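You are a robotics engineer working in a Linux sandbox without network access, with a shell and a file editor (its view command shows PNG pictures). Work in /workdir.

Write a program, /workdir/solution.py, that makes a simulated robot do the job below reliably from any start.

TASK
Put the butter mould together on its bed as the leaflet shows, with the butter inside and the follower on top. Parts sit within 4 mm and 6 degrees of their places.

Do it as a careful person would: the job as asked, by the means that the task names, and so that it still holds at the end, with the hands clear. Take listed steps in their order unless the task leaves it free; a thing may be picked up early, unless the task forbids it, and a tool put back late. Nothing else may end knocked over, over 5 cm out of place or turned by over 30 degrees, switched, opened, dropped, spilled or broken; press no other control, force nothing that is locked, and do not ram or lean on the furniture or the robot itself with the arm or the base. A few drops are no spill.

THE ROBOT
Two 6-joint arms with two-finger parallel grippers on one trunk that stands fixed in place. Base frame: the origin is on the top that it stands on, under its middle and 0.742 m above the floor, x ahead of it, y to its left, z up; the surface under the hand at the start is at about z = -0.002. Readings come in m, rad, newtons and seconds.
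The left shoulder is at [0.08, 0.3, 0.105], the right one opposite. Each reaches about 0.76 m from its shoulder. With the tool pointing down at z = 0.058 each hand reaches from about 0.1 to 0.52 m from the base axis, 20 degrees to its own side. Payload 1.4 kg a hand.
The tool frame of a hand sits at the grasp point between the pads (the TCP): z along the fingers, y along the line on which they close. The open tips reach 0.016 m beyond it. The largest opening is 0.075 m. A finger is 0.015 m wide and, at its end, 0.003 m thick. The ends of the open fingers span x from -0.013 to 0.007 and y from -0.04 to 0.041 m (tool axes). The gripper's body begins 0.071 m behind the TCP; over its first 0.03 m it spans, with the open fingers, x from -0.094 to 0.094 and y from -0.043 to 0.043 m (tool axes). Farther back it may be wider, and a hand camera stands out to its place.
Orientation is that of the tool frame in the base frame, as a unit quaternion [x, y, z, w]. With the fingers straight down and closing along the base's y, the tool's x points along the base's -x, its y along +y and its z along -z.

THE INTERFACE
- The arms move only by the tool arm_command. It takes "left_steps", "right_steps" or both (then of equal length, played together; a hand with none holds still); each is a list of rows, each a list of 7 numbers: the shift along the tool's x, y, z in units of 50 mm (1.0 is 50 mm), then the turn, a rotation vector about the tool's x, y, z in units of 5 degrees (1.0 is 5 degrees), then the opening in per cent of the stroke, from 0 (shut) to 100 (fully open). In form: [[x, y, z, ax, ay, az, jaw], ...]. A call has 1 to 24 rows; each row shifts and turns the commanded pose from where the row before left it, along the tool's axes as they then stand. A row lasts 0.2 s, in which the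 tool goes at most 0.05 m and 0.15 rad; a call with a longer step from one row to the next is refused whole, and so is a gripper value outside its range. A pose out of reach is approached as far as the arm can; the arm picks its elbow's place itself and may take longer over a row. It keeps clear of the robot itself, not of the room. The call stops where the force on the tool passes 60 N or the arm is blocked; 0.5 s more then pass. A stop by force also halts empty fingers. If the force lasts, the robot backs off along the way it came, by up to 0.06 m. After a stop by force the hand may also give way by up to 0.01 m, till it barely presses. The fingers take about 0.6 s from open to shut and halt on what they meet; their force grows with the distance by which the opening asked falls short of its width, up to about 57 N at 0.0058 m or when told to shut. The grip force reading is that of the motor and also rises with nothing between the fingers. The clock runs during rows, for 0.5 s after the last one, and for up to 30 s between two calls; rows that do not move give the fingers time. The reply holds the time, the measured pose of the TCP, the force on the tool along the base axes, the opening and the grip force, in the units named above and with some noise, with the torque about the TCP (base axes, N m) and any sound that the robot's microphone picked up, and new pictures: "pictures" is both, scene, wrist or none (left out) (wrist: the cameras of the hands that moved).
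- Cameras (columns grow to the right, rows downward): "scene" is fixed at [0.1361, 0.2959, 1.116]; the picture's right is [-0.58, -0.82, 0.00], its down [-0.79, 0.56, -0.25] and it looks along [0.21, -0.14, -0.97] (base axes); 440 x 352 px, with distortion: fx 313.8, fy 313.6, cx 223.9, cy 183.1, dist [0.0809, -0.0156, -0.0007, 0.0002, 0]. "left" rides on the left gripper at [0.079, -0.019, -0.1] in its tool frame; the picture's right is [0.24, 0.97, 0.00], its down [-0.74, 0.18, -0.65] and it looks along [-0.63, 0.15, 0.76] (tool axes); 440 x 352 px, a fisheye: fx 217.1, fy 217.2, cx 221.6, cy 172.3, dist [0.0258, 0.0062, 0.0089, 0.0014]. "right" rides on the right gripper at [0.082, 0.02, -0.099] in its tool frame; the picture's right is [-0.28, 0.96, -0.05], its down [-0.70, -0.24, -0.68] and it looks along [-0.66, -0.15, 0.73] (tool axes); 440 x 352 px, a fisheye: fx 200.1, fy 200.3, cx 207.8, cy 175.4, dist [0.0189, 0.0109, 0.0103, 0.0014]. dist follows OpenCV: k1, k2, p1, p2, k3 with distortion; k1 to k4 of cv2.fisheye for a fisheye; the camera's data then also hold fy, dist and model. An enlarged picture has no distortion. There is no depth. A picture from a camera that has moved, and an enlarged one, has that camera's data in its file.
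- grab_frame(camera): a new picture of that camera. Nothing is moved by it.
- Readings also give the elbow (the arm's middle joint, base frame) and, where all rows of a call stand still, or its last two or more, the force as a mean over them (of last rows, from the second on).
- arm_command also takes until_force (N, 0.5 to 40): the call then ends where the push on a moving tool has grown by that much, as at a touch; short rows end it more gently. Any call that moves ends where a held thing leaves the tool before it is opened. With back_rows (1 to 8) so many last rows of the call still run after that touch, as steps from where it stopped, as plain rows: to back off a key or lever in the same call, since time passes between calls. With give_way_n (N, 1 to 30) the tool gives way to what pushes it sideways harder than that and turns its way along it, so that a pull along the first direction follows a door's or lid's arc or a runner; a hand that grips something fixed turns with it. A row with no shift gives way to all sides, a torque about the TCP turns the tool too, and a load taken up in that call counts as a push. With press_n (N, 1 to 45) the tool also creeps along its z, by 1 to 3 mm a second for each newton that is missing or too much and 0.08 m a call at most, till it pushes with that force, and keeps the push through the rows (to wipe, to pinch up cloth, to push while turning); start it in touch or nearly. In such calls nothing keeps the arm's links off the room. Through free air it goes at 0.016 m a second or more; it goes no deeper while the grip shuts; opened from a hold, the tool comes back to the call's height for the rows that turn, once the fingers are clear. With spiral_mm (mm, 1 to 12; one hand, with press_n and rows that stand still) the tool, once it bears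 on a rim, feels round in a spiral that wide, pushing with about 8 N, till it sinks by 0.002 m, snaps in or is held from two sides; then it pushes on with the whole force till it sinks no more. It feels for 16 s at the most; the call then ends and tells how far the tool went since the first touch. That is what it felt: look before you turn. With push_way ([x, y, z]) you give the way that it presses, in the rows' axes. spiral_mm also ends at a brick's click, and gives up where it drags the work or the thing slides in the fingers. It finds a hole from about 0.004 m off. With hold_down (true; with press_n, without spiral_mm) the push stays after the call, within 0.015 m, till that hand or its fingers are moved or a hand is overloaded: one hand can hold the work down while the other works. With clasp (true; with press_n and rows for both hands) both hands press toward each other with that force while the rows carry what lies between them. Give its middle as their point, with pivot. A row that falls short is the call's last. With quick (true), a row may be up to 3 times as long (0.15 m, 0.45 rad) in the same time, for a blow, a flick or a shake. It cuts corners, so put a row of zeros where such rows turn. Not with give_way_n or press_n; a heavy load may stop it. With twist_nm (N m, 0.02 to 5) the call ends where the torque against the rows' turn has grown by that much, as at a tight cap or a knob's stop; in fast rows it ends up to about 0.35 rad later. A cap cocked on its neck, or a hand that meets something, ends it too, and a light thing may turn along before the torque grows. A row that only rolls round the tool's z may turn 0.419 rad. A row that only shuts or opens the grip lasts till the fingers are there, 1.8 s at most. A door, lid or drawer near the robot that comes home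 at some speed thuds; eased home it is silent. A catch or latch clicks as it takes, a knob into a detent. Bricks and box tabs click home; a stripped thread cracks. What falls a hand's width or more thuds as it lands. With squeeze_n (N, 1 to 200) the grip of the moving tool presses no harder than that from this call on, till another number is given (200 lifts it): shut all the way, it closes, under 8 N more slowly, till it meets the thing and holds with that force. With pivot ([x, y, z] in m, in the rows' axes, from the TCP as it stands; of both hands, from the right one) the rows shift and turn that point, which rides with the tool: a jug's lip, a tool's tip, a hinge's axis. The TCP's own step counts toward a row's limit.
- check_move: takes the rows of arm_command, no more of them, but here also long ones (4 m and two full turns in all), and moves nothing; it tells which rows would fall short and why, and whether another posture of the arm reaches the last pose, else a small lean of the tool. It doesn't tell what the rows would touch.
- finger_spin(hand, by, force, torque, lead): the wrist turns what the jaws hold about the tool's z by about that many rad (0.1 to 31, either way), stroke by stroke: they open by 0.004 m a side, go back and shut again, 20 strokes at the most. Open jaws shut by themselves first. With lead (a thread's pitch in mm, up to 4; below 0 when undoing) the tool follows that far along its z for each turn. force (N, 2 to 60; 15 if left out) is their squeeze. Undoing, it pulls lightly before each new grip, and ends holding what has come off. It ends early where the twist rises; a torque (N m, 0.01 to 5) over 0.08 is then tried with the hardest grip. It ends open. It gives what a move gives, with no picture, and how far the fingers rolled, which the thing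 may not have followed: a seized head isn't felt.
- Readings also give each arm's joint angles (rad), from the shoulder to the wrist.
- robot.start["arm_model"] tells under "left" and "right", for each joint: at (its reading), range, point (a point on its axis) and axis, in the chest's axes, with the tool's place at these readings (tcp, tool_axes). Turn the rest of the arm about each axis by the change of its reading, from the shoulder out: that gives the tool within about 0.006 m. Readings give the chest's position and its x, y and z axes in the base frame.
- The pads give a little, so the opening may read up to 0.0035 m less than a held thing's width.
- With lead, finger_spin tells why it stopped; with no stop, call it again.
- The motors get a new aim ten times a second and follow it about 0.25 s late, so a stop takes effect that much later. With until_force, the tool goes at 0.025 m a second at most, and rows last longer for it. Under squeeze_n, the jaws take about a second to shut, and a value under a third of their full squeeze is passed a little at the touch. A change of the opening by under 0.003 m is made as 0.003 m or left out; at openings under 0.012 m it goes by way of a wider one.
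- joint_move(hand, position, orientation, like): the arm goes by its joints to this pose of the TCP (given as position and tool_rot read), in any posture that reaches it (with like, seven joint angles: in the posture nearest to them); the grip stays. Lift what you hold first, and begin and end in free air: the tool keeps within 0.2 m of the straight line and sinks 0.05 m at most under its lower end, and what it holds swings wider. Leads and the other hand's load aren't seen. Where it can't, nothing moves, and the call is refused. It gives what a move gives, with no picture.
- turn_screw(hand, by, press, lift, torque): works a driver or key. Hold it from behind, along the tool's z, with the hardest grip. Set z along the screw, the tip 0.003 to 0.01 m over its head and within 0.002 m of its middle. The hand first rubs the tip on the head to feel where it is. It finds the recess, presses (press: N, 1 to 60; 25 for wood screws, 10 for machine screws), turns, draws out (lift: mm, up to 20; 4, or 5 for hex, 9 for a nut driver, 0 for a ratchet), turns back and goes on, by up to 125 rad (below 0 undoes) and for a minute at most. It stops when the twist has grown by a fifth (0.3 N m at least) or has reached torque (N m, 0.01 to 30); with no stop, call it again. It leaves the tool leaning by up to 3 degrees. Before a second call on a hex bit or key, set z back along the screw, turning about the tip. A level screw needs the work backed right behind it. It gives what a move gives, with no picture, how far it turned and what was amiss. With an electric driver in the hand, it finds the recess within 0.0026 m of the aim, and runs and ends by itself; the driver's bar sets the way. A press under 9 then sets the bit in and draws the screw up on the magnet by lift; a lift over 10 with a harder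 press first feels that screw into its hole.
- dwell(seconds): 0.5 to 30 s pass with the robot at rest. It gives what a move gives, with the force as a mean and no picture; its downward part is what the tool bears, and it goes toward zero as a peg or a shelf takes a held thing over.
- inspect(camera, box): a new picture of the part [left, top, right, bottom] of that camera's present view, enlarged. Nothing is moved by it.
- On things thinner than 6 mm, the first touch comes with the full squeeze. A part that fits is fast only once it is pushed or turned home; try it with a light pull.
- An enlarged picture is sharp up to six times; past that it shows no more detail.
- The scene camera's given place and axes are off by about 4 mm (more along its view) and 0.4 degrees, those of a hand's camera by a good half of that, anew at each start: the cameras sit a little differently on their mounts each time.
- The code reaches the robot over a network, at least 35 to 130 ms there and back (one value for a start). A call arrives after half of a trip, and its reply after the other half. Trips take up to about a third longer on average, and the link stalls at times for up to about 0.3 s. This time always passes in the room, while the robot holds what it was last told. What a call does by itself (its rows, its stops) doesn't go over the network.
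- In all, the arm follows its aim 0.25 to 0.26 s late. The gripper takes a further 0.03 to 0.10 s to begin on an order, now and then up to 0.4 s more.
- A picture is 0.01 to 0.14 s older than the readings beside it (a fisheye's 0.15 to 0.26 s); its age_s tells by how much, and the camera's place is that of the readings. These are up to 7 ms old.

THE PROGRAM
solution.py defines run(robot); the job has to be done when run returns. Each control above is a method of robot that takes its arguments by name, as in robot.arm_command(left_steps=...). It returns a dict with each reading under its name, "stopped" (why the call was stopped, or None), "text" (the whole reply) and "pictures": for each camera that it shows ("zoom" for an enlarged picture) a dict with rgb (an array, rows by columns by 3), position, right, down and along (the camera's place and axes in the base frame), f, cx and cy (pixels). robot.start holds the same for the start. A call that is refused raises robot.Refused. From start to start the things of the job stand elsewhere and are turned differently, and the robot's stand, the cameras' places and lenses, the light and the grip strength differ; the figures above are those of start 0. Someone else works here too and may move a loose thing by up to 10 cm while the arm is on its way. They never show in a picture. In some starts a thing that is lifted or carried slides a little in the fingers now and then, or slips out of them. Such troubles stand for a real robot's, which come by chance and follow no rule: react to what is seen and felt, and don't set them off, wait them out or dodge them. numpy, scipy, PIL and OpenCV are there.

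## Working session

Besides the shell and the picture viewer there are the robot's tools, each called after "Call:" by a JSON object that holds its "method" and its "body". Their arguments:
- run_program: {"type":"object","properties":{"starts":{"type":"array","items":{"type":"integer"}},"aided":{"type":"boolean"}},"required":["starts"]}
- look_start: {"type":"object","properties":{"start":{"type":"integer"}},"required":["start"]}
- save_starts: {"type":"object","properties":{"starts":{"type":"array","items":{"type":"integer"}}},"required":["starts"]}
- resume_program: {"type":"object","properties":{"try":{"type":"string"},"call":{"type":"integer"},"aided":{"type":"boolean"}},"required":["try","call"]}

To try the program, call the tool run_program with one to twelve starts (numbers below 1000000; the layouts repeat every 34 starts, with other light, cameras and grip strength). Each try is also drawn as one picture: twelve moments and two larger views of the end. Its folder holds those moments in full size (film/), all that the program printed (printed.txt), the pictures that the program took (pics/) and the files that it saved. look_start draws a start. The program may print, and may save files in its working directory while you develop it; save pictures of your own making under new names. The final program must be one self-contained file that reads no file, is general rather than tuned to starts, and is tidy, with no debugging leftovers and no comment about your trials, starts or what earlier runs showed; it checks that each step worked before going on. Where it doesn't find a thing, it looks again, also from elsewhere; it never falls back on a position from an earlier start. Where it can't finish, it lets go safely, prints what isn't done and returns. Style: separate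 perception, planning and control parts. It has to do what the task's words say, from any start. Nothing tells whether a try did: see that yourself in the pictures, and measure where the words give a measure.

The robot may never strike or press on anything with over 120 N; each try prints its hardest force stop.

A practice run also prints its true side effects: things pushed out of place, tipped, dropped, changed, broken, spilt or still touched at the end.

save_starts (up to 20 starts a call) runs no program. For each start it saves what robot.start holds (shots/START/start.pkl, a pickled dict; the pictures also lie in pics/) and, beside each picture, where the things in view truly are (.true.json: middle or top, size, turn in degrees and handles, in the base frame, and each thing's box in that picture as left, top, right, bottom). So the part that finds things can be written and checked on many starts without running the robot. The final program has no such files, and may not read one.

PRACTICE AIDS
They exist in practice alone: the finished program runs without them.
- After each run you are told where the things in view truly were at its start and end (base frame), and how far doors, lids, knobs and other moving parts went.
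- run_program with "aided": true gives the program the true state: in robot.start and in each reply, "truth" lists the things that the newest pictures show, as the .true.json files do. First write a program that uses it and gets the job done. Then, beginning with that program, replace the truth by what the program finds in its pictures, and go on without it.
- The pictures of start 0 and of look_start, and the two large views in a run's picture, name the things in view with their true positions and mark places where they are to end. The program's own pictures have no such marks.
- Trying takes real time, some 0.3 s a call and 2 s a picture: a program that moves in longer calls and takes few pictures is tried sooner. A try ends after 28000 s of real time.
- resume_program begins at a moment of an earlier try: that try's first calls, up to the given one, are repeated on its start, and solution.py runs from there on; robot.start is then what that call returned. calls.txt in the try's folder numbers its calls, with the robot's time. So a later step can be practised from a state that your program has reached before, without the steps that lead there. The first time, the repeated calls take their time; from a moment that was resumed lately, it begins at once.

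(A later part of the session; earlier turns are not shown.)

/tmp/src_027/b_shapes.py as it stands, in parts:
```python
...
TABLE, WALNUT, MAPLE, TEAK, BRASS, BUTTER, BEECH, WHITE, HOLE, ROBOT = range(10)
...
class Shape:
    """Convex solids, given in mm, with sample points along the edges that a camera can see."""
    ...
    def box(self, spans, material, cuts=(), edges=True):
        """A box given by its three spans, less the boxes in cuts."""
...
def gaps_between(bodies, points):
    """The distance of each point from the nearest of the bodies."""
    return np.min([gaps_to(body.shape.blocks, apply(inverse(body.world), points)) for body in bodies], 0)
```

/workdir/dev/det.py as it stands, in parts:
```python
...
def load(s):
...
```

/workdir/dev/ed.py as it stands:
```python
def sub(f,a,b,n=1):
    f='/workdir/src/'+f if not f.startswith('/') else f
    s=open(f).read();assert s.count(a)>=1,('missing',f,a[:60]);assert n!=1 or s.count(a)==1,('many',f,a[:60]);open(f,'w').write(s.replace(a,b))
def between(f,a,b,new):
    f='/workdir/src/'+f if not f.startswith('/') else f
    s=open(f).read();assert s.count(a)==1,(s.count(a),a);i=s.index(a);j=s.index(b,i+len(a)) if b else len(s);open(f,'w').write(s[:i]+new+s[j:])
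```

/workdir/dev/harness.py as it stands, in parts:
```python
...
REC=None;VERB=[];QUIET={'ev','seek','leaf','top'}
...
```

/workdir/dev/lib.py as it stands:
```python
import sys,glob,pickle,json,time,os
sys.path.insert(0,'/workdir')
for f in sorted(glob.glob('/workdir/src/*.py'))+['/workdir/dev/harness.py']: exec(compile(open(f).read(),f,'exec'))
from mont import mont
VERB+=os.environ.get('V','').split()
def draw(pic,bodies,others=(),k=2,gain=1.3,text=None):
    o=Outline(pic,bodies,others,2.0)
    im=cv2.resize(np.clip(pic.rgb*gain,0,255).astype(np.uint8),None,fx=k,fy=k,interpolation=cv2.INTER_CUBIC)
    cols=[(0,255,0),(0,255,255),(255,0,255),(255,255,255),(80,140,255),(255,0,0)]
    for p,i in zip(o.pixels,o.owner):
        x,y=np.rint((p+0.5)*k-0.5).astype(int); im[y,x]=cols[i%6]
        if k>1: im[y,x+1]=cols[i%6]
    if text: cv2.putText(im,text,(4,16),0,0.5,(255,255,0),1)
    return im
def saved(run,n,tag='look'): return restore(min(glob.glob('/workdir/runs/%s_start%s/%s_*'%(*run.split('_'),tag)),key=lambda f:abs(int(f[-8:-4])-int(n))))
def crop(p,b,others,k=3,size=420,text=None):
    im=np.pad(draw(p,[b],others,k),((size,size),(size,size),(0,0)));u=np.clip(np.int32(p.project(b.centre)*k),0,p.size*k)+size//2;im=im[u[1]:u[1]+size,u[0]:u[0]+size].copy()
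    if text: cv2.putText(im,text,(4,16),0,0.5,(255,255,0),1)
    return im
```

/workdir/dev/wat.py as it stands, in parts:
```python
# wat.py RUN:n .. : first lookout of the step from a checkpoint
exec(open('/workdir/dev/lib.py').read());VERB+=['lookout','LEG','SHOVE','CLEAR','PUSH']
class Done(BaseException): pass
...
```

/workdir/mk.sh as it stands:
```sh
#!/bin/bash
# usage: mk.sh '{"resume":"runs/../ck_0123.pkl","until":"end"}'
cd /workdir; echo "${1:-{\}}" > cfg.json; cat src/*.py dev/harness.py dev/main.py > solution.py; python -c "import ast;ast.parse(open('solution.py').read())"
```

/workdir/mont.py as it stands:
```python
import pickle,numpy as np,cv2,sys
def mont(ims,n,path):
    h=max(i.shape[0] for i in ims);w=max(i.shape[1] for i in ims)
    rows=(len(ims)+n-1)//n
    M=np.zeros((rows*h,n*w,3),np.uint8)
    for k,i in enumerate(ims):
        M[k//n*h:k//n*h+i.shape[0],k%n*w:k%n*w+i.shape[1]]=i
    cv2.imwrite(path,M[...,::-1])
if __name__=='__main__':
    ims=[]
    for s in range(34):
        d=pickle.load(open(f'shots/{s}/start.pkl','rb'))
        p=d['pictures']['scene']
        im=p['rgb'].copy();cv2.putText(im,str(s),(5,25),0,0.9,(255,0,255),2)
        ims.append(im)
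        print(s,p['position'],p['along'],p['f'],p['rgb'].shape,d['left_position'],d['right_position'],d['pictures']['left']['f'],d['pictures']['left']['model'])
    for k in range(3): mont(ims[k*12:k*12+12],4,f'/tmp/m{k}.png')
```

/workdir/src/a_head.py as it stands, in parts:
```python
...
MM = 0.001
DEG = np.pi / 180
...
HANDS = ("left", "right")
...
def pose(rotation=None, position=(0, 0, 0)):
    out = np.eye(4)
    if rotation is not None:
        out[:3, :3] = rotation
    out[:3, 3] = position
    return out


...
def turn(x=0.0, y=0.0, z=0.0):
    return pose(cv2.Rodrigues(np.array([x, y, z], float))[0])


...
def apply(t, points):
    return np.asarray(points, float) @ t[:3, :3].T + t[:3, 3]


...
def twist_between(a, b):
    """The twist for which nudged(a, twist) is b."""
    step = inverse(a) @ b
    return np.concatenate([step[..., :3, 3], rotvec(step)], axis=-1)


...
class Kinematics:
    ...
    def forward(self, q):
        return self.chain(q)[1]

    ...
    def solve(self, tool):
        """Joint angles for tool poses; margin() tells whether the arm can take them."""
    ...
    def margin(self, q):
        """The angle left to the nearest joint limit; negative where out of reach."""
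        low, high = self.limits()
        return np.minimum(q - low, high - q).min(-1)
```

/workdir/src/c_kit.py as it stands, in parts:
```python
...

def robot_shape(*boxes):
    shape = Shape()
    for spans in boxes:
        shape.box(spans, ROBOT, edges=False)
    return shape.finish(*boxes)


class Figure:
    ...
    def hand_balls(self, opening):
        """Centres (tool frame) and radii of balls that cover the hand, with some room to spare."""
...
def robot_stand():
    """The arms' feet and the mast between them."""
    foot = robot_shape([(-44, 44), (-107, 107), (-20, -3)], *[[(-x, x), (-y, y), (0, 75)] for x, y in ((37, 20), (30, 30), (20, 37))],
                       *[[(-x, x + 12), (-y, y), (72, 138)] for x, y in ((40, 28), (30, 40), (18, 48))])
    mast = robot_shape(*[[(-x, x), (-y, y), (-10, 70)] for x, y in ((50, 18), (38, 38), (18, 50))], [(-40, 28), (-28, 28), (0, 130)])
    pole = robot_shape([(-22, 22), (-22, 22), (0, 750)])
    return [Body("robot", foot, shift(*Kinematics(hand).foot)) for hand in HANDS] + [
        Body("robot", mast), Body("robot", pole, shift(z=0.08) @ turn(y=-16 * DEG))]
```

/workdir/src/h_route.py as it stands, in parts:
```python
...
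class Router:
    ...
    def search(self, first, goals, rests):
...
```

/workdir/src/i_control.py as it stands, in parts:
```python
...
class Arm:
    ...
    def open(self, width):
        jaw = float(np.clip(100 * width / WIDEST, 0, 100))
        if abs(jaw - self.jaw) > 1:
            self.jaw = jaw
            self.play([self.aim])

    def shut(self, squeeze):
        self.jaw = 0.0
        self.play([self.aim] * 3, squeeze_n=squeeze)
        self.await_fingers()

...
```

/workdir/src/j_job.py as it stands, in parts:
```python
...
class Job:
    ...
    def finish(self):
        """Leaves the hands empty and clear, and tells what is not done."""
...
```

```bash
cd /workdir && grep -n "stand\b" src/*.py | cut -c1-220; grep -h "TEXT" runs/028*/log.txt | cut -c1-260 | head -30
```

```text
src/c_kit.py:212:def robot_stand():
src/f_scene.py:81:        self.robot, self.limbs, self.stand = robot, limbs, robot_stand()
src/f_scene.py:90:        return self.stand + [solid for limb in self.limbs.values()
src/f_scene.py:381:        relief, rests = Relief(self.marks() + self.cameras.stand[:3], self.level), self.kit.rests(kind, bool(before))
src/f_scene.py:404:        weights = self.interest * (gaps_between(self.bodies + self.cameras.stand, points) > 0).reshape(self.bare.shape)
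src/g_room.py:22:        self.bodies = [body for body in scene.bodies + scene.cameras.stand if body is not part]
src/g_room.py:24:        self.shunned = [scene.cameras.stand[i] for i in (HANDS.index(limb.hand), 2)] + scene.of_kind("leaflet")
src/g_room.py:77:        """For each set of balls, a cost for going low outside the work or far behind it, where unknown things may stand."""
623 1398 TEXT right hand out of reach, approached as far as the arm can: row 2 (row 2: the arm would meet the robot's body; short by 0.012 m and 0.017 rad)
387 916 TEXT left hand out of reach, approached as far as the arm can: row 22 (row 22: the arm would meet the robot's body; short by 0.005 m and 0.035 rad)
398 939 TEXT left hand out of reach, approached as far as the arm can: row 2 (row 2: the arm would meet the robot's body; short by 0.01 m and 0.035 rad)
807 1689 TEXT left hand out of reach, approached as far as the arm can: row 3 (row 3: the arm would meet the robot's body; short by 0.009 m and 0.052 rad)
810 1692 TEXT left hand out of reach, approached as far as the arm can: row 1 (row 1: the arm would meet the robot's body; short by 0.009 m and 0.0 rad)
822 1726 TEXT left hand out of reach, approached as far as the arm can: row 2 (row 2: the arm would meet the robot's body; short by 0.004 m and 0.017 rad)
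825 1729 TEXT left hand out of reach, approached as far as the arm can: row 1 (row 1: the arm would meet the robot's body; short by 0.01 m and 0.0 rad)
834 1755 TEXT left hand out of reach, approached as far as the arm can: row 2 (row 2: the arm would meet the robot's body; short by 0.004 m and 0.017 rad)
837 1759 TEXT left hand out of reach, approached as far as the arm can: row 1 (row 1: the arm would meet the robot's body; short by 0.009 m and 0.0 rad)
894 1889 TEXT left hand out of reach, approached as far as the arm can: row 3 (row 3: the arm would meet the robot's body; short by 0.01 m and 0.052 rad)
897 1892 TEXT left hand out of reach, approached as far as the arm can: row 1 (row 1: the arm would meet the robot's body; short by 0.01 m and 0.0 rad)
906 1912 TEXT left hand out of reach, approached as far as the arm can: row 3 (row 3: the arm would meet the robot's body; short by 0.01 m and 0.052 rad)
909 1915 TEXT left hand out of reach, approached as far as the arm can: row 1 (row 1: the arm would meet the robot's body; short by 0.009 m and 0.0 rad)
966 2032 TEXT left hand out of reach, approached as far as the arm can: row 3 (row 3: the arm would meet the robot's body; short by 0.01 m and 0.052 rad)
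969 2035 TEXT left hand out of reach, approached as far as the arm can: row 1 (row 1: the arm would meet the robot's body; short by 0.009 m and 0.0 rad)
980 2063 TEXT left hand out of reach, approached as far as the arm can: row 3 (row 3: the arm would meet the robot's body; short by 0.01 m and 0.052 rad)
983 2066 TEXT left hand out of reach, approached as far as the arm can: row 1 (row 1: the arm would meet the robot's body; short by 0.009 m and 0.0 rad)
992 2086 TEXT left hand out of reach, approached as far as the arm can: row 2 (row 2: the arm would meet the robot's body; short by 0.004 m and 0.017 rad)
995 2090 TEXT left hand out of reach, approached as far as the arm can: row 1 (row 1: the arm would meet the robot's body; short by 0.009 m and 0.0 rad)
545 1231 TEXT left hand out of reach, approached as far as the arm can: row 3 (row 3: the arm would meet the robot's body; short by 0.007 m and 0.0 rad)
570 1277 TEXT left hand out of reach, approached as far as the arm can: row 2 (row 2: the arm would meet the robot's body; short by 0.009 m and 0.017 rad)
593 1322 TEXT left hand out of reach, approached as far as the arm can: row 3 (row 3: the arm would meet the robot's body; short by 0.01 m and 0.0 rad)
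614 1369 TEXT left hand out of reach, approached as far as the arm can: row 3 (row 3: the arm would meet the robot's body; short by 0.005 m and 0.0 rad)
640 1419 TEXT right hand out of reach, approached as far as the arm can: row 2 (row 2: the arm would meet the robot's body; short by 0.006 m and 0.0 rad)
685 1468 TEXT right hand out of reach, approached as far as the arm can: row 24 (row 24: the arm would meet the robot's body; short by 0.008 m and 0.035 rad)
```

```bash
cd /workdir && cat > dev/hull.py <<'E'
exec(open('/workdir/dev/lib.py').read())
import re
d=pickle.load(open('runs/023_start342/chk.pkl','rb'))
job=saved('028_366',800,'ck');H=job.hands
rows=[]
for hand,q,g1,own,rep in d:
    t=rep['text']
    if 'other arm' in t or "can't take" in t: continue
    limb=H.limbs[hand];T=limb.kin.forward(q);hb=limb.figure.hand_balls(0.075)
    c=apply(T,hb[:,:3])-limb.kin.foot
    m=re.search(r'short by ([\d.]+) m',t)
    stand=robot_stand()
    gm=(gaps_between(stand[2:],c+limb.kin.foot)-hb[:,3]).min()
    gf=gaps_between([stand[HANDS.index(hand)]],c+limb.kin.foot)-hb[:,3]
    rows.append((bool(m),float(m[1]) if m else 0,gf.min(),gm,own,c[gf.argmin()],hb[gf.argmin()],q))
for r in sorted(rows,key=lambda r:-min(r[2],r[3],r[4]+0.01)):
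    if r[0]: print('short %3.0f foot %3.0f mast %3.0f own %3.0f'%tuple(np.array(r[1:5])/MM),(r[5]/MM).round(),(r[6]/MM).round(),r[7].round(2))
print('free')
for r in sorted(rows,key=lambda r:r[2]):
    if not r[0] and r[2]<0.02: print('foot %3.0f mast %3.0f own %3.0f'%tuple(np.array(r[2:5])/MM),(r[5]/MM).round(),(r[6]/MM).round(),r[7].round(2))
E
OMP_NUM_THREADS=1 python dev/hull.py | cut -c1-150 | awk 'NR<=36 || /^free/ || /^foot/' | head -80
```

```text
short 105 foot 300 mast  48 own  96 [ -42. -406.  103.] [-79. -50. -62.  17.] [-1.45  0.77  1.28  1.02  0.95  1.99]
short  21 foot  39 mast 328 own  49 [ 40. 107.  62.] [-84. -29. -80.  22.] [ 0.64 -0.1   2.69  0.99 -1.18  1.27]
short  27 foot  22 mast  86 own  49 [18. 88. 69.] [  1.  50. -62.  17.] [ 0.94 -0.73  2.73  0.89 -0.67 -1.39]
short  17 foot  22 mast 327 own  46 [  5. 103. 175.] [ -44.    0. -170.   45.] [ 1.5  -0.82  2.81  0.75  0.52 -1.67]
short   8 foot  20 mast  30 own  65 [  58. -110.   17.] [ 6. 40. -4.  4.] [-1.47 -0.4   2.59  1.04 -0.64 -1.97]
short  10 foot  20 mast  66 own  46 [  61. -109.   14.] [ 6. 40. -4.  4.] [-1.72 -0.73  2.78  0.81 -0.7  -1.28]
short   4 foot  19 mast  64 own  48 [-63. -70.  99.] [ 77. -10. -99.  25.] [-1.15 -1.04  2.78  0.79  0.19 -0.58]
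short  24 foot  18 mast  25 own  48 [ 31. 108.  32.] [-79. -50. -62.  17.] [ 0.79 -0.44  2.81  0.73 -0.95  1.15]
short   9 foot  18 mast 158 own  61 [66. 79. 34.] [ 89.  16. -95.  25.] [ 0.89 -1.07  2.91  0.27  0.41  0.09]
short  13 foot  17 mast 106 own  51 [ 41.  78. 191.] [ -44.    0. -170.   45.] [ 1.07 -1.1   2.86  0.56  0.24  0.46]
short   4 foot  17 mast  34 own  38 [ 18. -90. 107.] [ 77. -10. -99.  25.] [-0.85 -0.28  2.48  0.9   1.26  0.59]
short  11 foot  15 mast 313 own  78 [ 44. -77.  49.] [ 89.  16. -95.  25.] [-1.36 -0.39  2.68  0.41 -0.59 -0.24]
short   5 foot  15 mast 251 own  55 [91. -9. 67.] [ 77. -10. -99.  25.] [ 0.43 -1.3   2.89  0.43  0.25 -0.17]
short  18 foot  14 mast  78 own  54 [ 42. -76.  98.] [  2.  49. -50.  16.] [-0.86 -0.15  2.41  1.25 -0.11 -1.29]
short   8 foot  14 mast  57 own  41 [ 99. -61. 151.] [ -44.    0. -170.   45.] [-0.58 -0.67  2.87  0.56  1.06 -0.58]
short  15 foot  12 mast 323 own  52 [ 38.  76. 128.] [  1.  50. -62.  17.] [ 1.51 -0.48  2.44  1.26 -0.02 -1.39]
short  35 foot  11 mast  22 own  54 [-52.  84.  32.] [ 89.  16. -95.  25.] [ 1.61 -1.02  2.91  0.37  0.14  0.33]
short   7 foot  10 mast  77 own  47 [ 52. -86. 172.] [ -44.    0. -170.   45.] [-1.04 -0.9   2.86  0.61  0.43  1.58]
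short  13 foot   9 mast 309 own  74 [ 36. -75.  51.] [ 89.  16. -95.  25.] [-1.74 -0.57  2.78  0.36 -0.77 -0.14]
short   9 foot   9 mast 307 own  59 [67. 63. 68.] [ 77. -10. -99.  25.] [ 1.14 -1.27  2.88  0.38  0.61  0.12]
short   4 foot   8 mast 160 own  45 [13. 73. 50.] [ 89.  16. -95.  25.] [ 1.26 -1.04  2.75  0.92  0.9   0.8 ]
short  15 foot   7 mast  61 own  35 [ 83.  73. 141.] [ -44.    0. -170.   45.] [ 0.75 -0.48  2.81  0.9  -1.24  0.73]
short  38 foot   7 mast 286 own  37 [-14. -72.  99.] [  1. -50. -62.  17.] [-1.58 -0.68  2.58  1.07 -0.06  0.54]
short  37 foot   7 mast 325 own  58 [  43. -116.  -19.] [ 6. 39. 10.  2.] [-0.75  0.42  2.25  1.46  0.56  1.67]
short   6 foot   6 mast 276 own  30 [ 83.  23. 101.] [ 77. -10. -99.  25.] [ 0.42 -0.07  2.43  0.91  0.71  0.42]
short  15 foot   5 mast 309 own  52 [37. 75. 62.] [ 77. -10. -99.  25.] [ 0.92 -1.11  2.8   0.7  -0.99 -0.57]
short   9 foot  25 mast 115 own  -6 [24. 73. 64.] [ 6. 39. 14.  2.] [ 1.08 -0.08  2.27  1.45  0.2   0.27]
short  27 foot   4 mast  60 own  53 [-50.  61.  79.] [ 89.  16. -95.  25.] [ 1.33 -1.09  2.75  0.73 -0.03  0.35]
short  14 foot   4 mast 305 own  40 [-3. 69. 99.] [  1.  50. -62.  17.] [ 0.92 -0.19  2.55  1.34 -0.86 -1.75]
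short  39 foot   3 mast 318 own  45 [   8. -113.   -0.] [ 6. 40.  4.  3.] [-1.3  -0.84  2.78  0.84 -0.06 -1.23]
short   6 foot   3 mast 117 own  29 [ 45.  62. 103.] [  1.  50. -62.  17.] [ 0.98 -0.48  2.52  1.1   0.05 -0.8 ]
short   9 foot   6 mast 298 own  -7 [ -9.  79. 125.] [ 77. -10. -99.  25.] [1.21 0.2  2.36 1.39 0.61 0.93]
short   8 foot   2 mast 231 own  44 [ 79.  15. 128.] [ 77. -10. -99.  25.] [-0.35 -0.93  2.56  0.75 -0.03  0.41]
short   6 foot   2 mast 262 own  52 [ 72. -30. 111.] [-39. -50. -62.  17.] [-0.19 -0.77  2.58  1.14  0.3   1.79]
short  13 foot   2 mast 266 own  44 [ 45.  66. 143.] [-44.  29. -80.  22.] [ 0.8  -1.44  2.72  0.99 -0.17 -1.58]
short  14 foot   2 mast 278 own  49 [ 76. -31. 178.] [ -44.    0. -170.   45.] [-0.39 -1.27  2.97  0.33  0.12 -0.61]
free
foot  -7 mast 264 own  61 [ 68. -17.  64.] [ 89.  16. -95.  25.] [-0.08 -0.23  2.5   1.12  1.11  0.92]
foot  -5 mast 265 own  13 [ 71.  -6. 143.] [ 89.  16. -95.  25.] [-1.78 -1.13  2.52  1.12 -0.2   0.32]
foot  -3 mast  50 own   7 [-20.  70. 128.] [ 89.  16. -95.  25.] [1.32 0.03 2.4  1.07 0.1  0.22]
foot  -2 mast 280 own  48 [ 80.  34. 170.] [ -44.    0. -170.   45.] [ 0.44 -1.2   2.98  0.35 -0.92 -0.48]
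foot  -1 mast 300 own  61 [57. 59. 91.] [ 77. -10. -99.  25.] [ 1.54 -0.91  2.69  0.82 -0.24 -0.56]
foot  -1 mast 275 own  30 [ -4. -72.  90.] [ 89.  16. -95.  25.] [-1.   -0.16  2.43  1.41 -0.77 -1.39]
foot  -1 mast 250 own  43 [ 83. -43. 166.] [ -44.    0. -170.   45.] [-0.45 -0.98  2.91  0.58 -0.56  1.86]
foot  -0 mast 164 own  52 [ 71.  39. 137.] [ -4.  29. -80.  22.] [ 0.31 -1.34  2.68  0.96 -0.43 -1.1 ]
foot   1 mast 212 own  43 [ 68. -25.  64.] [-19.  50. -62.  17.] [ 0.44 -0.26  2.73  0.97  0.46 -1.22]
foot   1 mast 148 own  38 [63. 41. 66.] [-59. -50. -62.  17.] [-0.05 -0.56  2.75  1.   -0.66  1.36]
foot   2 mast 228 own  13 [ 72. -14. 155.] [ 77. -10. -99.  25.] [ 0.07 -0.44  2.35  1.03  0.65  0.3 ]
foot   2 mast 256 own  38 [55. 50. 62.] [-79. -50. -62.  17.] [-0.08  0.04  2.64  1.26 -0.98  0.9 ]
foot   3 mast 107 own  63 [ 56. -55. 139.] [-19.  50. -62.  17.] [-0.94 -1.08  2.54  1.1  -0.28 -1.41]
foot   4 mast 134 own  60 [ 61. -49. 128.] [  1.  50. -62.  17.] [-0.21 -1.26  2.61  1.01  0.19 -1.06]
foot   4 mast  98 own  46 [ -9. -77. 131.] [ 77. -10. -99.  25.] [-1.37 -0.78  2.47  0.91 -0.43 -0.41]
foot   4 mast 315 own  16 [ 17. -76. 147.] [ 89.  16. -95.  25.] [-1.87 -0.34  2.36  0.97 -0.36 -0.01]
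foot   4 mast 216 own  46 [ 79.  20. 179.] [ -44.    0. -170.   45.] [ 0.25 -1.2   2.93  0.49 -0.03 -0.65]
foot   4 mast 174 own  46 [ 78. -34.  84.] [-84. -29. -80.  22.] [-0.8  -0.5   2.7   1.   -0.69  1.87]
foot   5 mast  61 own  47 [-21. -93. 159.] [ -44.    0. -170.   45.] [-1.77 -1.05  2.98  0.35 -0.79  1.41]
foot   5 mast 305 own  -6 [ 69. -51. 146.] [ 89.  16. -95.  25.] [-0.96  0.17  2.25  1.3  -1.01 -0.62]
foot   5 mast  92 own  -2 [42. 67. 97.] [  1.  50. -62.  17.] [ 1.7  -0.45  2.61  1.11  0.75 -0.39]
foot   5 mast 312 own  50 [ 69.  80. 152.] [ -44.    0. -170.   45.] [ 0.88 -0.89  2.96  0.35 -0.67 -0.89]
foot   5 mast  38 own  86 [ -19. -117.   25.] [ 77. -10. -99.  25.] [-1.69 -0.3   2.67  0.51 -0.86 -0.69]
foot   5 mast  85 own  13 [-15.  62. 152.] [  18.    6. -113.   14.] [ 0.75 -0.95  2.79  0.95 -1.03  0.23]
foot   6 mast 259 own   5 [ 77. -16. 157.] [ 89.  16. -95.  25.] [-0.01 -0.22  2.26  1.11 -0.21 -0.35]
foot   7 mast 326 own  43 [  56. -119.   12.] [-63. -49. -50.  16.] [-1.47  0.11  2.53  1.   -0.78  0.4 ]
foot   7 mast 162 own  41 [ 68. -77. 164.] [ -50.    0. -112.   45.] [-0.98 -1.35  2.84  0.75 -0.36  1.5 ]
foot   7 mast 262 own  50 [ 77. -79. 140.] [ -44.    0. -170.   45.] [-0.77 -0.77  2.96  0.37 -1.04  1.4 ]
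foot   8 mast 303 own   4 [ 72.  43. 134.] [  1. -50. -62.  17.] [ 0.2  -0.32  2.38  1.34 -0.57  0.31]
foot   8 mast 262 own  43 [ 98.  24. 164.] [ -50.    0. -112.   45.] [ 0.35 -1.21  2.77  0.88  0.1   1.33]
foot   8 mast 248 own  -6 [ 51.  14. 171.] [ 89.  16. -95.  25.] [-0.68 -0.47  2.38  1.13 -0.66 -0.13]
foot   8 mast 116 own -11 [-33. -58. 148.] [  3. -46. -38.  12.] [-1.4  -0.85  2.36  1.36  0.31  0.71]
foot   8 mast 147 own  27 [ 33.  70. 130.] [  51.   11. -107.   14.] [-0.12 -0.69  2.84  0.75 -0.92  0.36]
foot   9 mast 246 own  55 [ 55.  62. 138.] [  1.  50. -62.  17.] [ 0.5  -0.8   2.47  1.12 -0.3  -0.87]
foot   9 mast 283 own  52 [ 68. -49. 113.] [-39. -50. -62.  17.] [-0.33 -0.41  2.49  1.25  0.43  1.9 ]
foot   9 mast  55 own  43 [ 52. -74.  78.] [ 77. -10. -99.  25.] [-0.94  0.02  2.4   1.07  0.95  0.91]
foot   9 mast  81 own  50 [ 62. -80. 169.] [ -44.    0. -170.   45.] [-0.89 -0.95  2.9   0.48 -0.39 -1.23]
foot   9 mast 172 own  53 [ 71. -82. 156.] [ -44.    0. -170.   45.] [-0.84 -0.9   2.96  0.29 -0.85  0.13]
foot   9 mast 172 own  -1 [ 38.  60. 169.] [ 89.  16. -95.  25.] [ 0.   -0.21  2.47  1.08 -1.14 -0.2 ]
foot   9 mast 121 own  55 [ 79.  24. 103.] [  1. -50. -62.  17.] [ 0.81 -0.53  2.56  1.1   0.62  1.22]
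foot   9 mast 138 own  54 [ 60. -74. 177.] [ -44.    0. -170.   45.] [-0.88 -1.12  2.96  0.28 -0.17  0.35]
foot  10 mast  11 own  50 [ -0.  78. 184.] [ -44.    0. -170.   45.] [ 1.56 -1.33  2.98  0.3   0.17  1.03]
foot  10 mast 319 own  53 [ 41. -73. 127.] [-19. -50. -62.  17.] [-1.81 -0.81  2.58  1.16 -0.49  1.26]
```

```bash
cd /workdir && cat > dev/h_map.py <<'E'
import re
H=job.hands;out=[]
limb=H.limbs['right'];arm=H.arms[limb];kin=limb.kin
arm.shut(200)
def probe(p0,p1,R,jaw=0.):
    T0=pose(R,p0);q=kin.solve(T0)
    if kin.margin(q)<0 or kin.margin(kin.solve(pose(R,p1)))<0: return 'reach'
    q0=kin.solve(arm.aim);qh=kin.solve(pose(R,np.array(p0)+(0.05,-0.05,0.05)))
    P=np.concatenate([kin.forward(np.array([q0,qh,q])),[pose(R,p) for p in np.linspace(p0,p1,22)[1:]]])
    rows=[[*map(float,s),jaw] for s in twist_between(P[:-1],P[1:])/arm.ROW_UNITS]
    try: t=REC.check_move(right_steps=rows)['text']
    except REC.Refused as e: return 'REF'+str(e)[:40]
    m=re.search(r'\(row (\d+): ([^;]*);',t)
    if not m: return 'free'
    k=int(m[1])-2
    return (np.linspace(p0,p1,22)[max(k,0)]/MM).round().tolist(),k,m[2][-10:]
R=(turn(z=80*DEG)@turn(y=np.pi-35*DEG))[:3,:3]
for y in (0.18,0.19,0.2,0.21,0.22,0.235):
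    for x in (0.06,0.08,0.09,0.10,0.11,0.12):
        print('down',x,y,probe((x,y,0.095),(x,y,-0.01),R))
R=(turn(z=88*DEG)@turn(y=np.pi-70*DEG))[:3,:3]
for z in (0.005,0.015,0.025,0.035,0.045,0.055,0.065,0.075,0.09,0.12,0.15):
    print('side',z,probe((0.06,0.17,z),(0.06,0.275,z),R),probe((0.09,0.17,z),(0.09,0.275,z),R))
R=(turn(z=80*DEG)@turn(y=np.pi-35*DEG))[:3,:3]
for z in (0.005,0.025,0.045,0.055,0.065):
    print('front',z,probe((0.14,0.215,z),(0.077,0.215,z),R),probe((0.18,0.215,z),(0.075,0.215,z),R,100.))
E
./mk.sh '{"nosurvey":1,"hook":"h_map.py","steps":0}'
```

```text
(no output)
```

Call:
{"method": "run_program", "body": {"starts": [365], "aided": true}}

```text
start 365: the program ran to its end; ended at 8 s after 70 calls; force stops 0; side effects: none; picture: runs/029_start365/film.png
truly, at the start (base frame, m): long mould side middle [0.456, 0.035, 0.035], turned -116.0 degrees; short mould end middle [0.426, 0.108, 0.031], turned 64.0 degrees; tie bar middle [0.283, -0.215, 0.01], turned 168.0 degrees; brass pin middle [0.265, -0.014, 0.005], turned 18.0 degrees; long mould side middle [0.499, 0.015, 0.035], turned -116.0 degrees; short mould end middle [0.38, 0.013, 0.031], turned 62.0 degrees; tie bar middle [0.182, -0.117, 0.01], turned 98.0 degrees; brass pin middle [0.108, 0.068, 0.005], turned -114.0 degrees; butter pat middle [0.499, 0.297, 0.028], turned -18.0 degrees; knobbed follower middle [0.247, 0.438, 0.024], turned 114.0 degrees; marble slab middle [0.452, 0.282, 0.002], turned -121.0 degrees; buttermilk jug middle [0.343, -0.508, 0.103], turned 119.0 degrees; board holder middle [0.451, 0.038, 0.007], turned -116.0 degrees; butter mould leaflet middle [0.778, 0.26, 0.128], turned -115.0 degrees; pin holder middle [0.165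, 0.009, 0.014], turned -152.0 degrees
truly, at the end (base frame, m): long mould side middle [0.456, 0.035, 0.035], turned -116.0 degrees; short mould end middle [0.426, 0.108, 0.031], turned 64.0 degrees; tie bar middle [0.283, -0.215, 0.01], turned 168.0 degrees; brass pin middle [0.265, -0.014, 0.005], turned 18.0 degrees; long mould side middle [0.499, 0.015, 0.035], turned -116.0 degrees; short mould end middle [0.38, 0.013, 0.031], turned 62.0 degrees; tie bar middle [0.182, -0.117, 0.01], turned 98.0 degrees; brass pin middle [0.108, 0.068, 0.005], turned -114.0 degrees; butter pat middle [0.499, 0.297, 0.028], turned -18.0 degrees; knobbed follower middle [0.247, 0.438, 0.024], turned 114.0 degrees; marble slab middle [0.452, 0.282, 0.002], turned -121.0 degrees; buttermilk jug middle [0.343, -0.508, 0.103], turned 119.0 degrees; board holder middle [0.451, 0.038, 0.007], turned -116.0 degrees; butter mould leaflet middle [0.778, 0.26, 0.128], turned -115.0 degrees; pin holder middle [0.165, 0.009, 0.014], turned -152.0 degrees
n 0.12 0.2 free
down 0.06 0.21 ([60.0, 210.0, 70.0], 5, "bot's body")
down 0.08 0.21 ([80.0, 210.0, 70.0], 5, "bot's body")
down 0.09 0.21 ([90.0, 210.0, 70.0], 5, "bot's body")
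down 0.1 0.21 ([100.0, 210.0, 70.0], 5, "bot's body")
down 0.11 0.21 ([110.0, 210.0, 50.0], 9, ' other arm')
down 0.12 0.21 ([120.0, 210.0, 5.0], 18, ' other arm')
down 0.06 0.22 ([60.0, 220.0, 70.0], 5, "bot's body")
down 0.08 0.22 ([80.0, 220.0, 70.0], 5, "bot's body")
down 0.09 0.22 ([90.0, 220.0, 85.0], 2, ' other arm')
down 0.1 0.22 ([100.0, 220.0, 90.0], 1, ' other arm')
down 0.11 0.22 ([110.0, 220.0, 95.0], 0, ' other arm')
down 0.12 0.22 ([120.0, 220.0, 95.0], 0, ' other arm')
down 0.06 0.235 ([60.0, 235.0, 95.0], 0, ' other arm')
down 0.08 0.235 ([80.0, 235.0, 95.0], 0, ' other arm')
down 0.09 0.235 ([90.0, 235.0, 95.0], 0, ' other arm')
down 0.1 0.235 ([100.0, 235.0, 95.0], 0, ' other arm')
down 0.11 0.235 ([110.0, 235.0, 95.0], 0, ' other arm')
down 0.12 0.235 ([120.0, 235.0, 95.0], 0, ' other arm')
side 0.005 ([60.0, 170.0, 5.0], 0, "bot's body") ([90.0, 195.0, 5.0], 5, "bot's body")
side 0.015 ([60.0, 180.0, 15.0], 2, "bot's body") ([90.0, 190.0, 15.0], 4, "bot's body")
side 0.025 ([60.0, 175.0, 25.0], 1, "bot's body") ([90.0, 185.0, 25.0], 3, "bot's body")
side 0.035 ([60.0, 170.0, 35.0], 0, "bot's body") ([90.0, 180.0, 35.0], 2, "bot's body")
side 0.045 ([60.0, 170.0, 45.0], 0, "bot's body") ([90.0, 180.0, 45.0], 2, "bot's body")
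side 0.055 ([60.0, 170.0, 55.0], 0, "bot's body") ([90.0, 180.0, 55.0], 2, "bot's body")
side 0.065 ([60.0, 170.0, 65.0], 0, "bot's body") ([90.0, 185.0, 65.0], 3, "bot's body")
side 0.075 ([60.0, 170.0, 75.0], 0, "bot's body") ([90.0, 240.0, 75.0], 14, ' other arm')
side 0.09 ([60.0, 170.0, 90.0], 0, "bot's body") ([90.0, 235.0, 90.0], 13, ' other arm')
side 0.12 ([60.0, 240.0, 120.0], 14, ' other arm') ([90.0, 235.0, 120.0], 13, ' other arm')
side 0.15 ([60.0, 260.0, 150.0], 18, ' other arm') ([90.0, 245.0, 150.0], 15, ' other arm')
front 0.005 ([131.0, 215.0, 5.0], 3, ' other arm') ([130.0, 215.0, 5.0], 10, ' other arm')
front 0.025 ([125.0, 215.0, 25.0], 5, ' other arm') ([125.0, 215.0, 25.0], 11, ' other arm')
front 0.045 ([131.0, 215.0, 45.0], 3, ' other arm') ([130.0, 215.0, 45.0], 10, ' other arm')
front 0.055 ([131.0, 215.0, 55.0], 3, ' other arm') ([130.0, 215.0, 55.0], 10, ' other arm')
front 0.065 ([119.0, 215.0, 65.0], 7, ' other arm') ([120.0, 215.0, 65.0], 12, ' other arm')
Not in place: side, end, bar, pin, butter, follower.
```

```bash
cd /workdir && head -19 runs/029_start365/printed.txt
```

```text
down 0.06 0.18 ([60.0, 180.0, 65.0], 6, "bot's body")
down 0.08 0.18 ([80.0, 180.0, 65.0], 6, "bot's body")
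down 0.09 0.18 ([90.0, 180.0, 40.0], 11, "bot's body")
down 0.1 0.18 ([100.0, 180.0, 10.0], 17, "bot's body")
down 0.11 0.18 ([110.0, 180.0, -10.0], 21, "bot's body")
down 0.12 0.18 free
down 0.06 0.19 ([60.0, 190.0, 70.0], 5, "bot's body")
down 0.08 0.19 ([80.0, 190.0, 70.0], 5, "bot's body")
down 0.09 0.19 ([90.0, 190.0, 65.0], 6, "bot's body")
down 0.1 0.19 ([100.0, 190.0, 35.0], 12, "bot's body")
down 0.11 0.19 ([110.0, 190.0, 5.0], 18, "bot's body")
down 0.12 0.19 free
down 0.06 0.2 ([60.0, 200.0, 70.0], 5, "bot's body")
down 0.08 0.2 ([80.0, 200.0, 70.0], 5, "bot's body")
down 0.09 0.2 ([90.0, 200.0, 70.0], 5, "bot's body")
down 0.1 0.2 ([100.0, 200.0, 65.0], 6, "bot's body")
down 0.11 0.2 ([110.0, 200.0, 15.0], 16, "bot's body")
down 0.12 0.2 free
down 0.06 0.21 ([60.0, 210.0, 70.0], 5, "bot's body")
```

```bash
cd /workdir && cp -r src /tmp/src_028 && python - <<'E'
exec(open('dev/ed.py').read())
sub('src/c_kit.py','''def robot_shape(*boxes):
    shape = Shape()
    for spans in boxes:
        shape.box(spans, ROBOT, edges=False)
    return shape.finish(*boxes)''','''def robot_shape(*boxes, guards=()):
    """Guards are boxes that hide nothing from a camera, but that hands and parts have to keep out of."""
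    shape = Shape()
    for spans in boxes:
        shape.box(spans, ROBOT, edges=False)
    return shape.finish(*boxes, *guards)''')
sub('src/c_kit.py','''for x, y in ((40, 28), (30, 40), (18, 48))])
''','''for x, y in ((40, 28), (30, 40), (18, 48))],
                       guards=[[(-36, 36), (-100, 100), (-10, 53)]])
''')
E
OMP_NUM_THREADS=1 python dev/hull.py | cut -c1-150 > /tmp/o; head -12 /tmp/o; grep -A14 '^free' /tmp/o; sed -n '/^class Relief/,/^def \|^class [^R]/p' src/e_search.py; cat dev/wat.py; cat dev/syn.py; ls shots | tr '\n' ' '
```

```text
short 105 foot 300 mast  48 own  96 [ -42. -406.  103.] [-79. -50. -62.  17.] [-1.45  0.77  1.28  1.02  0.95  1.99]
short  21 foot  39 mast 328 own  49 [ 40. 107.  62.] [-84. -29. -80.  22.] [ 0.64 -0.1   2.69  0.99 -1.18  1.27]
short  27 foot  22 mast  86 own  49 [18. 88. 69.] [  1.  50. -62.  17.] [ 0.94 -0.73  2.73  0.89 -0.67 -1.39]
short  17 foot  22 mast 327 own  46 [  5. 103. 175.] [ -44.    0. -170.   45.] [ 1.5  -0.82  2.81  0.75  0.52 -1.67]
short   8 foot  20 mast  30 own  65 [  58. -110.   17.] [ 6. 40. -4.  4.] [-1.47 -0.4   2.59  1.04 -0.64 -1.97]
short  10 foot  20 mast  66 own  46 [  61. -109.   14.] [ 6. 40. -4.  4.] [-1.72 -0.73  2.78  0.81 -0.7  -1.28]
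short   4 foot  19 mast  64 own  48 [-63. -70.  99.] [ 77. -10. -99.  25.] [-1.15 -1.04  2.78  0.79  0.19 -0.58]
short  24 foot  18 mast  25 own  48 [ 31. 108.  32.] [-79. -50. -62.  17.] [ 0.79 -0.44  2.81  0.73 -0.95  1.15]
short   9 foot  18 mast 158 own  61 [66. 79. 34.] [ 89.  16. -95.  25.] [ 0.89 -1.07  2.91  0.27  0.41  0.09]
short  13 foot  17 mast 106 own  51 [ 41.  78. 191.] [ -44.    0. -170.   45.] [ 1.07 -1.1   2.86  0.56  0.24  0.46]
short   4 foot  17 mast  34 own  38 [ 18. -90. 107.] [ 77. -10. -99.  25.] [-0.85 -0.28  2.48  0.9   1.26  0.59]
short  11 foot  15 mast 313 own  78 [ 44. -77.  49.] [ 89.  16. -95.  25.] [-1.36 -0.39  2.68  0.41 -0.59 -0.24]
free
foot  -7 mast 264 own  61 [ 68. -17.  64.] [ 89.  16. -95.  25.] [-0.08 -0.23  2.5   1.12  1.11  0.92]
foot  -5 mast 265 own  13 [ 71.  -6. 143.] [ 89.  16. -95.  25.] [-1.78 -1.13  2.52  1.12 -0.2   0.32]
foot  -3 mast  50 own   7 [-20.  70. 128.] [ 89.  16. -95.  25.] [1.32 0.03 2.4  1.07 0.1  0.22]
foot  -2 mast 280 own  48 [ 80.  34. 170.] [ -44.    0. -170.   45.] [ 0.44 -1.2   2.98  0.35 -0.92 -0.48]
foot  -1 mast 300 own  61 [57. 59. 91.] [ 77. -10. -99.  25.] [ 1.54 -0.91  2.69  0.82 -0.24 -0.56]
foot  -1 mast 275 own  30 [ -4. -72.  90.] [ 89.  16. -95.  25.] [-1.   -0.16  2.43  1.41 -0.77 -1.39]
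foot  -1 mast 250 own  43 [ 83. -43. 166.] [ -44.    0. -170.   45.] [-0.45 -0.98  2.91  0.58 -0.56  1.86]
foot  -0 mast 164 own  52 [ 71.  39. 137.] [ -4.  29. -80.  22.] [ 0.31 -1.34  2.68  0.96 -0.43 -1.1 ]
foot   1 mast 212 own  43 [ 68. -25.  64.] [-19.  50. -62.  17.] [ 0.44 -0.26  2.73  0.97  0.46 -1.22]
foot   1 mast 148 own  38 [63. 41. 66.] [-59. -50. -62.  17.] [-0.05 -0.56  2.75  1.   -0.66  1.36]
foot   2 mast 228 own  13 [ 72. -14. 155.] [ 77. -10. -99.  25.] [ 0.07 -0.44  2.35  1.03  0.65  0.3 ]
foot   2 mast 256 own  38 [55. 50. 62.] [-79. -50. -62.  17.] [-0.08  0.04  2.64  1.26 -0.98  0.9 ]
foot   3 mast 107 own  63 [ 56. -55. 139.] [-19.  50. -62.  17.] [-0.94 -1.08  2.54  1.1  -0.28 -1.41]
foot   4 mast 134 own  60 [ 61. -49. 128.] [  1.  50. -62.  17.] [-0.21 -1.26  2.61  1.01  0.19 -1.06]
class Relief:
    """The heights of the table and of all that is known to be on it."""

    STEP, LOW, CELLS = 2.5 * MM, np.array([-0.3, -0.9]), (560, 720)

    def __init__(self, bodies, level):
        self.heights = np.full(self.CELLS, level, np.float32)
        for body in bodies:
            points = apply(body.world, dots(body.shape, 1.5 * self.STEP, 1 if abs(body.world[2, 2]) > 0.95 else None))
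            np.maximum.at(self.heights, self.cells(points), points[:, 2])
        self.heights = ndimage.minimum_filter(ndimage.maximum_filter(self.heights, 3), 5)

    def cells(self, points):
        return tuple(np.clip((points[..., i] - self.LOW[i]) / self.STEP, 0, self.CELLS[i] - 1).astype(int) for i in (0, 1))

    def under(self, points):
        return self.heights[self.cells(points)]

    def hover(self, points, poses):
        """How far each pose could sink till one of its points touches."""
        def drops(some):
            placed = points @ some[:, :3, :3].swapaxes(1, 2) + some[:, None, :3, 3]
            return (placed[..., 2] - self.under(placed)).min(1)

        return in_batches(drops, 500, poses)

    def settle(self, shape, poses, random):
        """Lets the poses sink onto what is under them, and tip where that is uneven."""
        points = dots(shape)
        poses[:, 2, 3] -= self.hover(points, poses)
        high = np.flatnonzero((points @ poses[:, 2, :3].T + poses[:, 2, 3]).min(0) > self.heights[0, 0] + 2 * MM)
        for width in np.geomspace(0.2, 0.04, 14) if len(high) else ():
            tipped = jiggled(poses[high], shape.centre, random, 0, (width, width, 0))
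            tipped[:, 2, 3] -= self.hover(points, tipped)
            lower = (tipped - poses[high])[:, 2] @ (*shape.centre, 1) < 0
            poses[high[lower]] = tipped[lower]
        return poses


def jiggled(poses, centre, random, shifts, turns):
# wat.py RUN:n .. : first lookout of the step from a checkpoint
exec(open('/workdir/dev/lib.py').read());VERB+=['lookout','LEG','SHOVE','CLEAR','PUSH']
class Done(BaseException): pass
def post(s,limb,q):
    r=s.room(limb);print('  gap/out',fmt(r.clearance(q[None],WIDEST)),'tool',fmt(limb.kin.forward(q)[:3,3]));raise Done
Hands.post=post
for a in sys.argv[1:]:
    r,n=a.split(':');f=max(g for g in glob.glob('/workdir/runs/%s_start%s/ck_*'%tuple(r.split('_'))) if int(g[-8:-4])<=int(n));job=restore(f);print(f[-25:]);t=time.time()
    try: job.step()
    except Done: pass
    except Trouble as e: print('TROUBLE',e)
    print('  %.0fs'%(time.time()-t))
# synthetic scenes for the planner: syn.py seeds...   (layout = seed%34; seeds>=34 shuffle loose things)
exec(open('/workdir/dev/lib.py').read())
BASE=restore('sv/s131.pkl')[0]
BASE.cameras.stand=robot_stand()
for l in BASE.cameras.limbs.values(): l.calibration=Calibration(l.kin)
def gap(a,b): return min(gaps_to(q.shape.blocks,apply(inverse(q.world)@p.world,dots(p.shape,.012))).min() for p,q in((a,b),(b,a)) if p.kind!='leaflet' and p.kind!='robot')
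def synth(seed):
    s=seed%34;T={};r=np.random.default_rng(seed)
    for f in glob.glob(f'shots/{s}/pics/*.true.json'):
        for t in json.load(open(f))['things']:
            if not any(k[0]==t['name'] and norm(np.subtract(k[1],t['centre']))<.01 for k in T): T[t['name'],tuple(t['centre'])]=t
    if not any(k[0]=='board holder' for k in T): return None
    g=lambda n:[t for t in T.values() if t['name']==n]
    S=Scene(BASE.cameras);h=g('board holder')[0];K=S.kit=Kit(h['size'][0]/.236);S.level=h['foot_top_z'][0]
    S.holder=K.body('holder',shift(*h['centre'][:2],S.level)@turn(z=h['yaw']*DEG))
    S.bodies=[S.holder]+[K.body(k,S.holder.local@w) for k,w in K.in_holder()]
    loose=[]
    for n,k in (('tie bar','bar'),('brass pin','pin'),('butter pat','butter'),('knobbed follower','follower'),('pin holder','block')):
        for t in g(n):
            rest=K.rests(k)[int(t['tilt']>150 if k=='pin' else k=='block' and t['tilt']>45)]
            loose.append(K.body(k,shift(*t['centre'][:2],S.level+.008*(k=='butter'))@turn(z=(t['yaw']+90*(k=='bar'))*DEG)@rest))
    best=(-9,)
    for _ in range(40):
        bed=K.body('bed',S.holder.local@shift(r.normal()*.04,r.uniform(-.23,-.18)*K.scale,22*K.mm)@turn(z=r.normal()*8*DEG))
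        v=min(gap(bed,b) for b in loose*(seed<34)+[S.holder]+S.cameras.stand)
        if v>best[0]: best=v,bed
        if v>.008: break
    S.bed=best[1];S.bodies+=[S.bed,leaflet(1,S.bed.local@shift(-.39,.25,-22*K.mm))]
    for b in loose:
        w=b.local
        for i in range(300):
            if seed>=34 or i:
                c=apply(w,b.shape.centre);b.local=shift(*(c+np.append(r.normal(size=2)*(.02+i*.0003),0)))@turn(z=r.uniform(0,6.28))@shift(*-c)@w
            if min(gap(b,o) for o in S.bodies+S.cameras.stand)>(.004 if seed>=34 else -.004): break
        S.bodies.append(b)
    y=apply(inverse(S.bed.local),np.pad(S.cells,((0,0),(0,0),(0,1))))[...,1];S.bare[:]=(y>-.24)&(y<.33)
    return S
routes={}
def debug(tag,*a):
    if tag=='route': routes[a[1]]=a[-1]
def planall(S,o,stop=None):
    t=time.time();P=Planner(S);M=P.mould
    for kind in S.kit.seats():
        parts=[p for p in S.of_kind(kind) if not M.sits(p)];extra=0
        while parts and M.free_seats(parts[0]):
            leg=P.cheapest([P.carry(p,M.ways_in(p)) for p in parts]);cost=leg.cost if leg else np.inf;rt=routes.get(cost,[(0,0,0)]) if leg else None
            p=leg.part if leg else parts[0];goals=M.ways_in(p);seats=M.free_seats(p);n=len(goals)//len(seats)
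            if stop==kind and cost>P.DEAR: return p,goals
            if cost>P.DEAR and extra<3:
                extra+=1;x=P.shove(p,cost)
                if x: o.append('(%.0f shove %.0f)'%(cost,x.cost));p.local=x.spot.track[-1];continue
                x=P.clearing(p,goals,cost)
                if x: o.append('(%.0f clear %s %.0f)'%(cost,x[0].part.kind,x[0].cost));x[0].part.local=x[0].spot.track[-1];continue
            o.append('%s %s'%(kind[:3],'%.0f:%s%d'%(leg.cost,''.join('LR'[a] for a,g,i in rt),rt[-1][2]%n) if leg else 'NONE'))
            p.local=seats[rt[-1][2]//n if leg else 0];parts.remove(p)
    print(*o,'%.0fs'%(time.time()-t),flush=True)
def scene_of(a):
    if a[0]=='r':
        for f in sorted(glob.glob('runs/%s_start%s/ck_*'%tuple(a[1:].split('_')))):
            S=restore(f).scene;S.cameras.stand=robot_stand()
            if not S.missing(): return S
        return None
    if a[0]!='s': return synth(int(a))
    S=restore(f'sv/{a}.pkl')[0];L=S.of_kind('leaflet')[0];S.bodies.remove(L);S.bodies.append(leaflet(L.shape.mm/MM,L.local));S.cameras.stand=robot_stand();return S
if __name__=='__main__':
    for a in sys.argv[1:]:
        S=scene_of(a)
        if S: planall(S,[a])
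0 1 10 1000 11 12 13 14 15 16 17 18 19 2 20 204 205 206 207 208 209 21 210 211 212 213 214 215 216 217 218 219 22 220 221 222 223 224 225 226 228 229 23 230 231 232 233 234 235 239 24 240 25 26 27 274 28 29 3 30 308 31 32 33 34 4 42 44 5 500020 54 6 7 8 88 9 Traceback (most recent call last):
  File "<stdin>", line 2, in <module>
  File "<string>", line 3, in sub
FileNotFoundError: [Errno 2] No such file or directory: '/workdir/src/src/c_kit.py'
```

```bash
cd /workdir && python - <<'E'
exec(open('dev/ed.py').read())
sub('c_kit.py','''def robot_shape(*boxes):
    shape = Shape()
    for spans in boxes:
        shape.box(spans, ROBOT, edges=False)
    return shape.finish(*boxes)''','''def robot_shape(*boxes, guards=()):
    """Guards are boxes that hide nothing from a camera, but that hands and parts have to keep out of."""
    shape = Shape()
    for spans in boxes:
        shape.box(spans, ROBOT, edges=False)
    return shape.finish(*boxes, *guards)''')
sub('c_kit.py','''for x, y in ((40, 28), (30, 40), (18, 48))])
''','''for x, y in ((40, 28), (30, 40), (18, 48))],
                       guards=[[(-36, 36), (-100, 100), (-10, 53)]])
''')
E
OMP_NUM_THREADS=1 python dev/hull.py | cut -c1-150 > /tmp/o; head -16 /tmp/o; grep -A8 '^free' /tmp/o
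```

```text
short 105 foot 293 mast  48 own  96 [ -42. -406.  103.] [-79. -50. -62.  17.] [-1.45  0.77  1.28  1.02  0.95  1.99]
short   4 foot  17 mast  34 own  38 [ 18. -90. 107.] [ 77. -10. -99.  25.] [-0.85 -0.28  2.48  0.9   1.26  0.59]
short   5 foot  15 mast 251 own  55 [91. -9. 67.] [ 77. -10. -99.  25.] [ 0.43 -1.3   2.89  0.43  0.25 -0.17]
short   9 foot   9 mast 307 own  59 [67. 63. 68.] [ 77. -10. -99.  25.] [ 1.14 -1.27  2.88  0.38  0.61  0.12]
short   6 foot   6 mast 276 own  30 [ 83.  23. 101.] [ 77. -10. -99.  25.] [ 0.42 -0.07  2.43  0.91  0.71  0.42]
short   9 foot   5 mast 158 own  61 [66. 79. 34.] [ 89.  16. -95.  25.] [ 0.89 -1.07  2.91  0.27  0.41  0.09]
short   9 foot   6 mast 115 own  -6 [29. 79. 61.] [-3. 39. 14.  2.] [ 1.08 -0.08  2.27  1.45  0.2   0.27]
short  27 foot   4 mast  60 own  53 [-50.  61.  79.] [ 89.  16. -95.  25.] [ 1.33 -1.09  2.75  0.73 -0.03  0.35]
short  14 foot   4 mast 305 own  40 [-3. 69. 99.] [  1.  50. -62.  17.] [ 0.92 -0.19  2.55  1.34 -0.86 -1.75]
short   6 foot   3 mast 117 own  29 [ 45.  62. 103.] [  1.  50. -62.  17.] [ 0.98 -0.48  2.52  1.1   0.05 -0.8 ]
short   9 foot   2 mast 298 own  -7 [ 54. 104.  41.] [  2.  49. -50.  16.] [1.21 0.2  2.36 1.39 0.61 0.93]
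short   8 foot   2 mast 231 own  44 [ 79.  15. 128.] [ 77. -10. -99.  25.] [-0.35 -0.93  2.56  0.75 -0.03  0.41]
short   6 foot   2 mast 262 own  52 [ 72. -30. 111.] [-39. -50. -62.  17.] [-0.19 -0.77  2.58  1.14  0.3   1.79]
short  13 foot   2 mast 266 own  44 [ 45.  66. 143.] [-44.  29. -80.  22.] [ 0.8  -1.44  2.72  0.99 -0.17 -1.58]
short  15 foot   2 mast  61 own  35 [  2. 116.  64.] [-59. -50. -62.  17.] [ 0.75 -0.48  2.81  0.9  -1.24  0.73]
short  27 foot   1 mast  19 own  48 [-45. 110.  -6.] [  6. -39.  10.   2.] [ 1.46  0.36  2.27  1.47 -0.59 -1.57]
free
foot  -9 mast 101 own  50 [ -33. -116.   50.] [ 77. -10. -99.  25.] [-1.52 -0.61  2.68  1.01 -0.79 -1.38]
foot  -8 mast  38 own  86 [ -19. -117.   25.] [ 77. -10. -99.  25.] [-1.69 -0.3   2.67  0.51 -0.86 -0.69]
foot  -7 mast 264 own  61 [ 68. -17.  64.] [ 89.  16. -95.  25.] [-0.08 -0.23  2.5   1.12  1.11  0.92]
foot  -5 mast 120 own  71 [  0. 109.  71.] [ 89.  16. -95.  25.] [ 1.45 -0.76  2.59  0.92  0.92  0.92]
foot  -5 mast 265 own  13 [ 71.  -6. 143.] [ 89.  16. -95.  25.] [-1.78 -1.13  2.52  1.12 -0.2   0.32]
foot  -3 mast  50 own   7 [-20.  70. 128.] [ 89.  16. -95.  25.] [1.32 0.03 2.4  1.07 0.1  0.22]
foot  -2 mast 280 own  48 [ 80.  34. 170.] [ -44.    0. -170.   45.] [ 0.44 -1.2   2.98  0.35 -0.92 -0.48]
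foot  -1 mast 300 own  61 [57. 59. 91.] [ 77. -10. -99.  25.] [ 1.54 -0.91  2.69  0.82 -0.24 -0.56]
```

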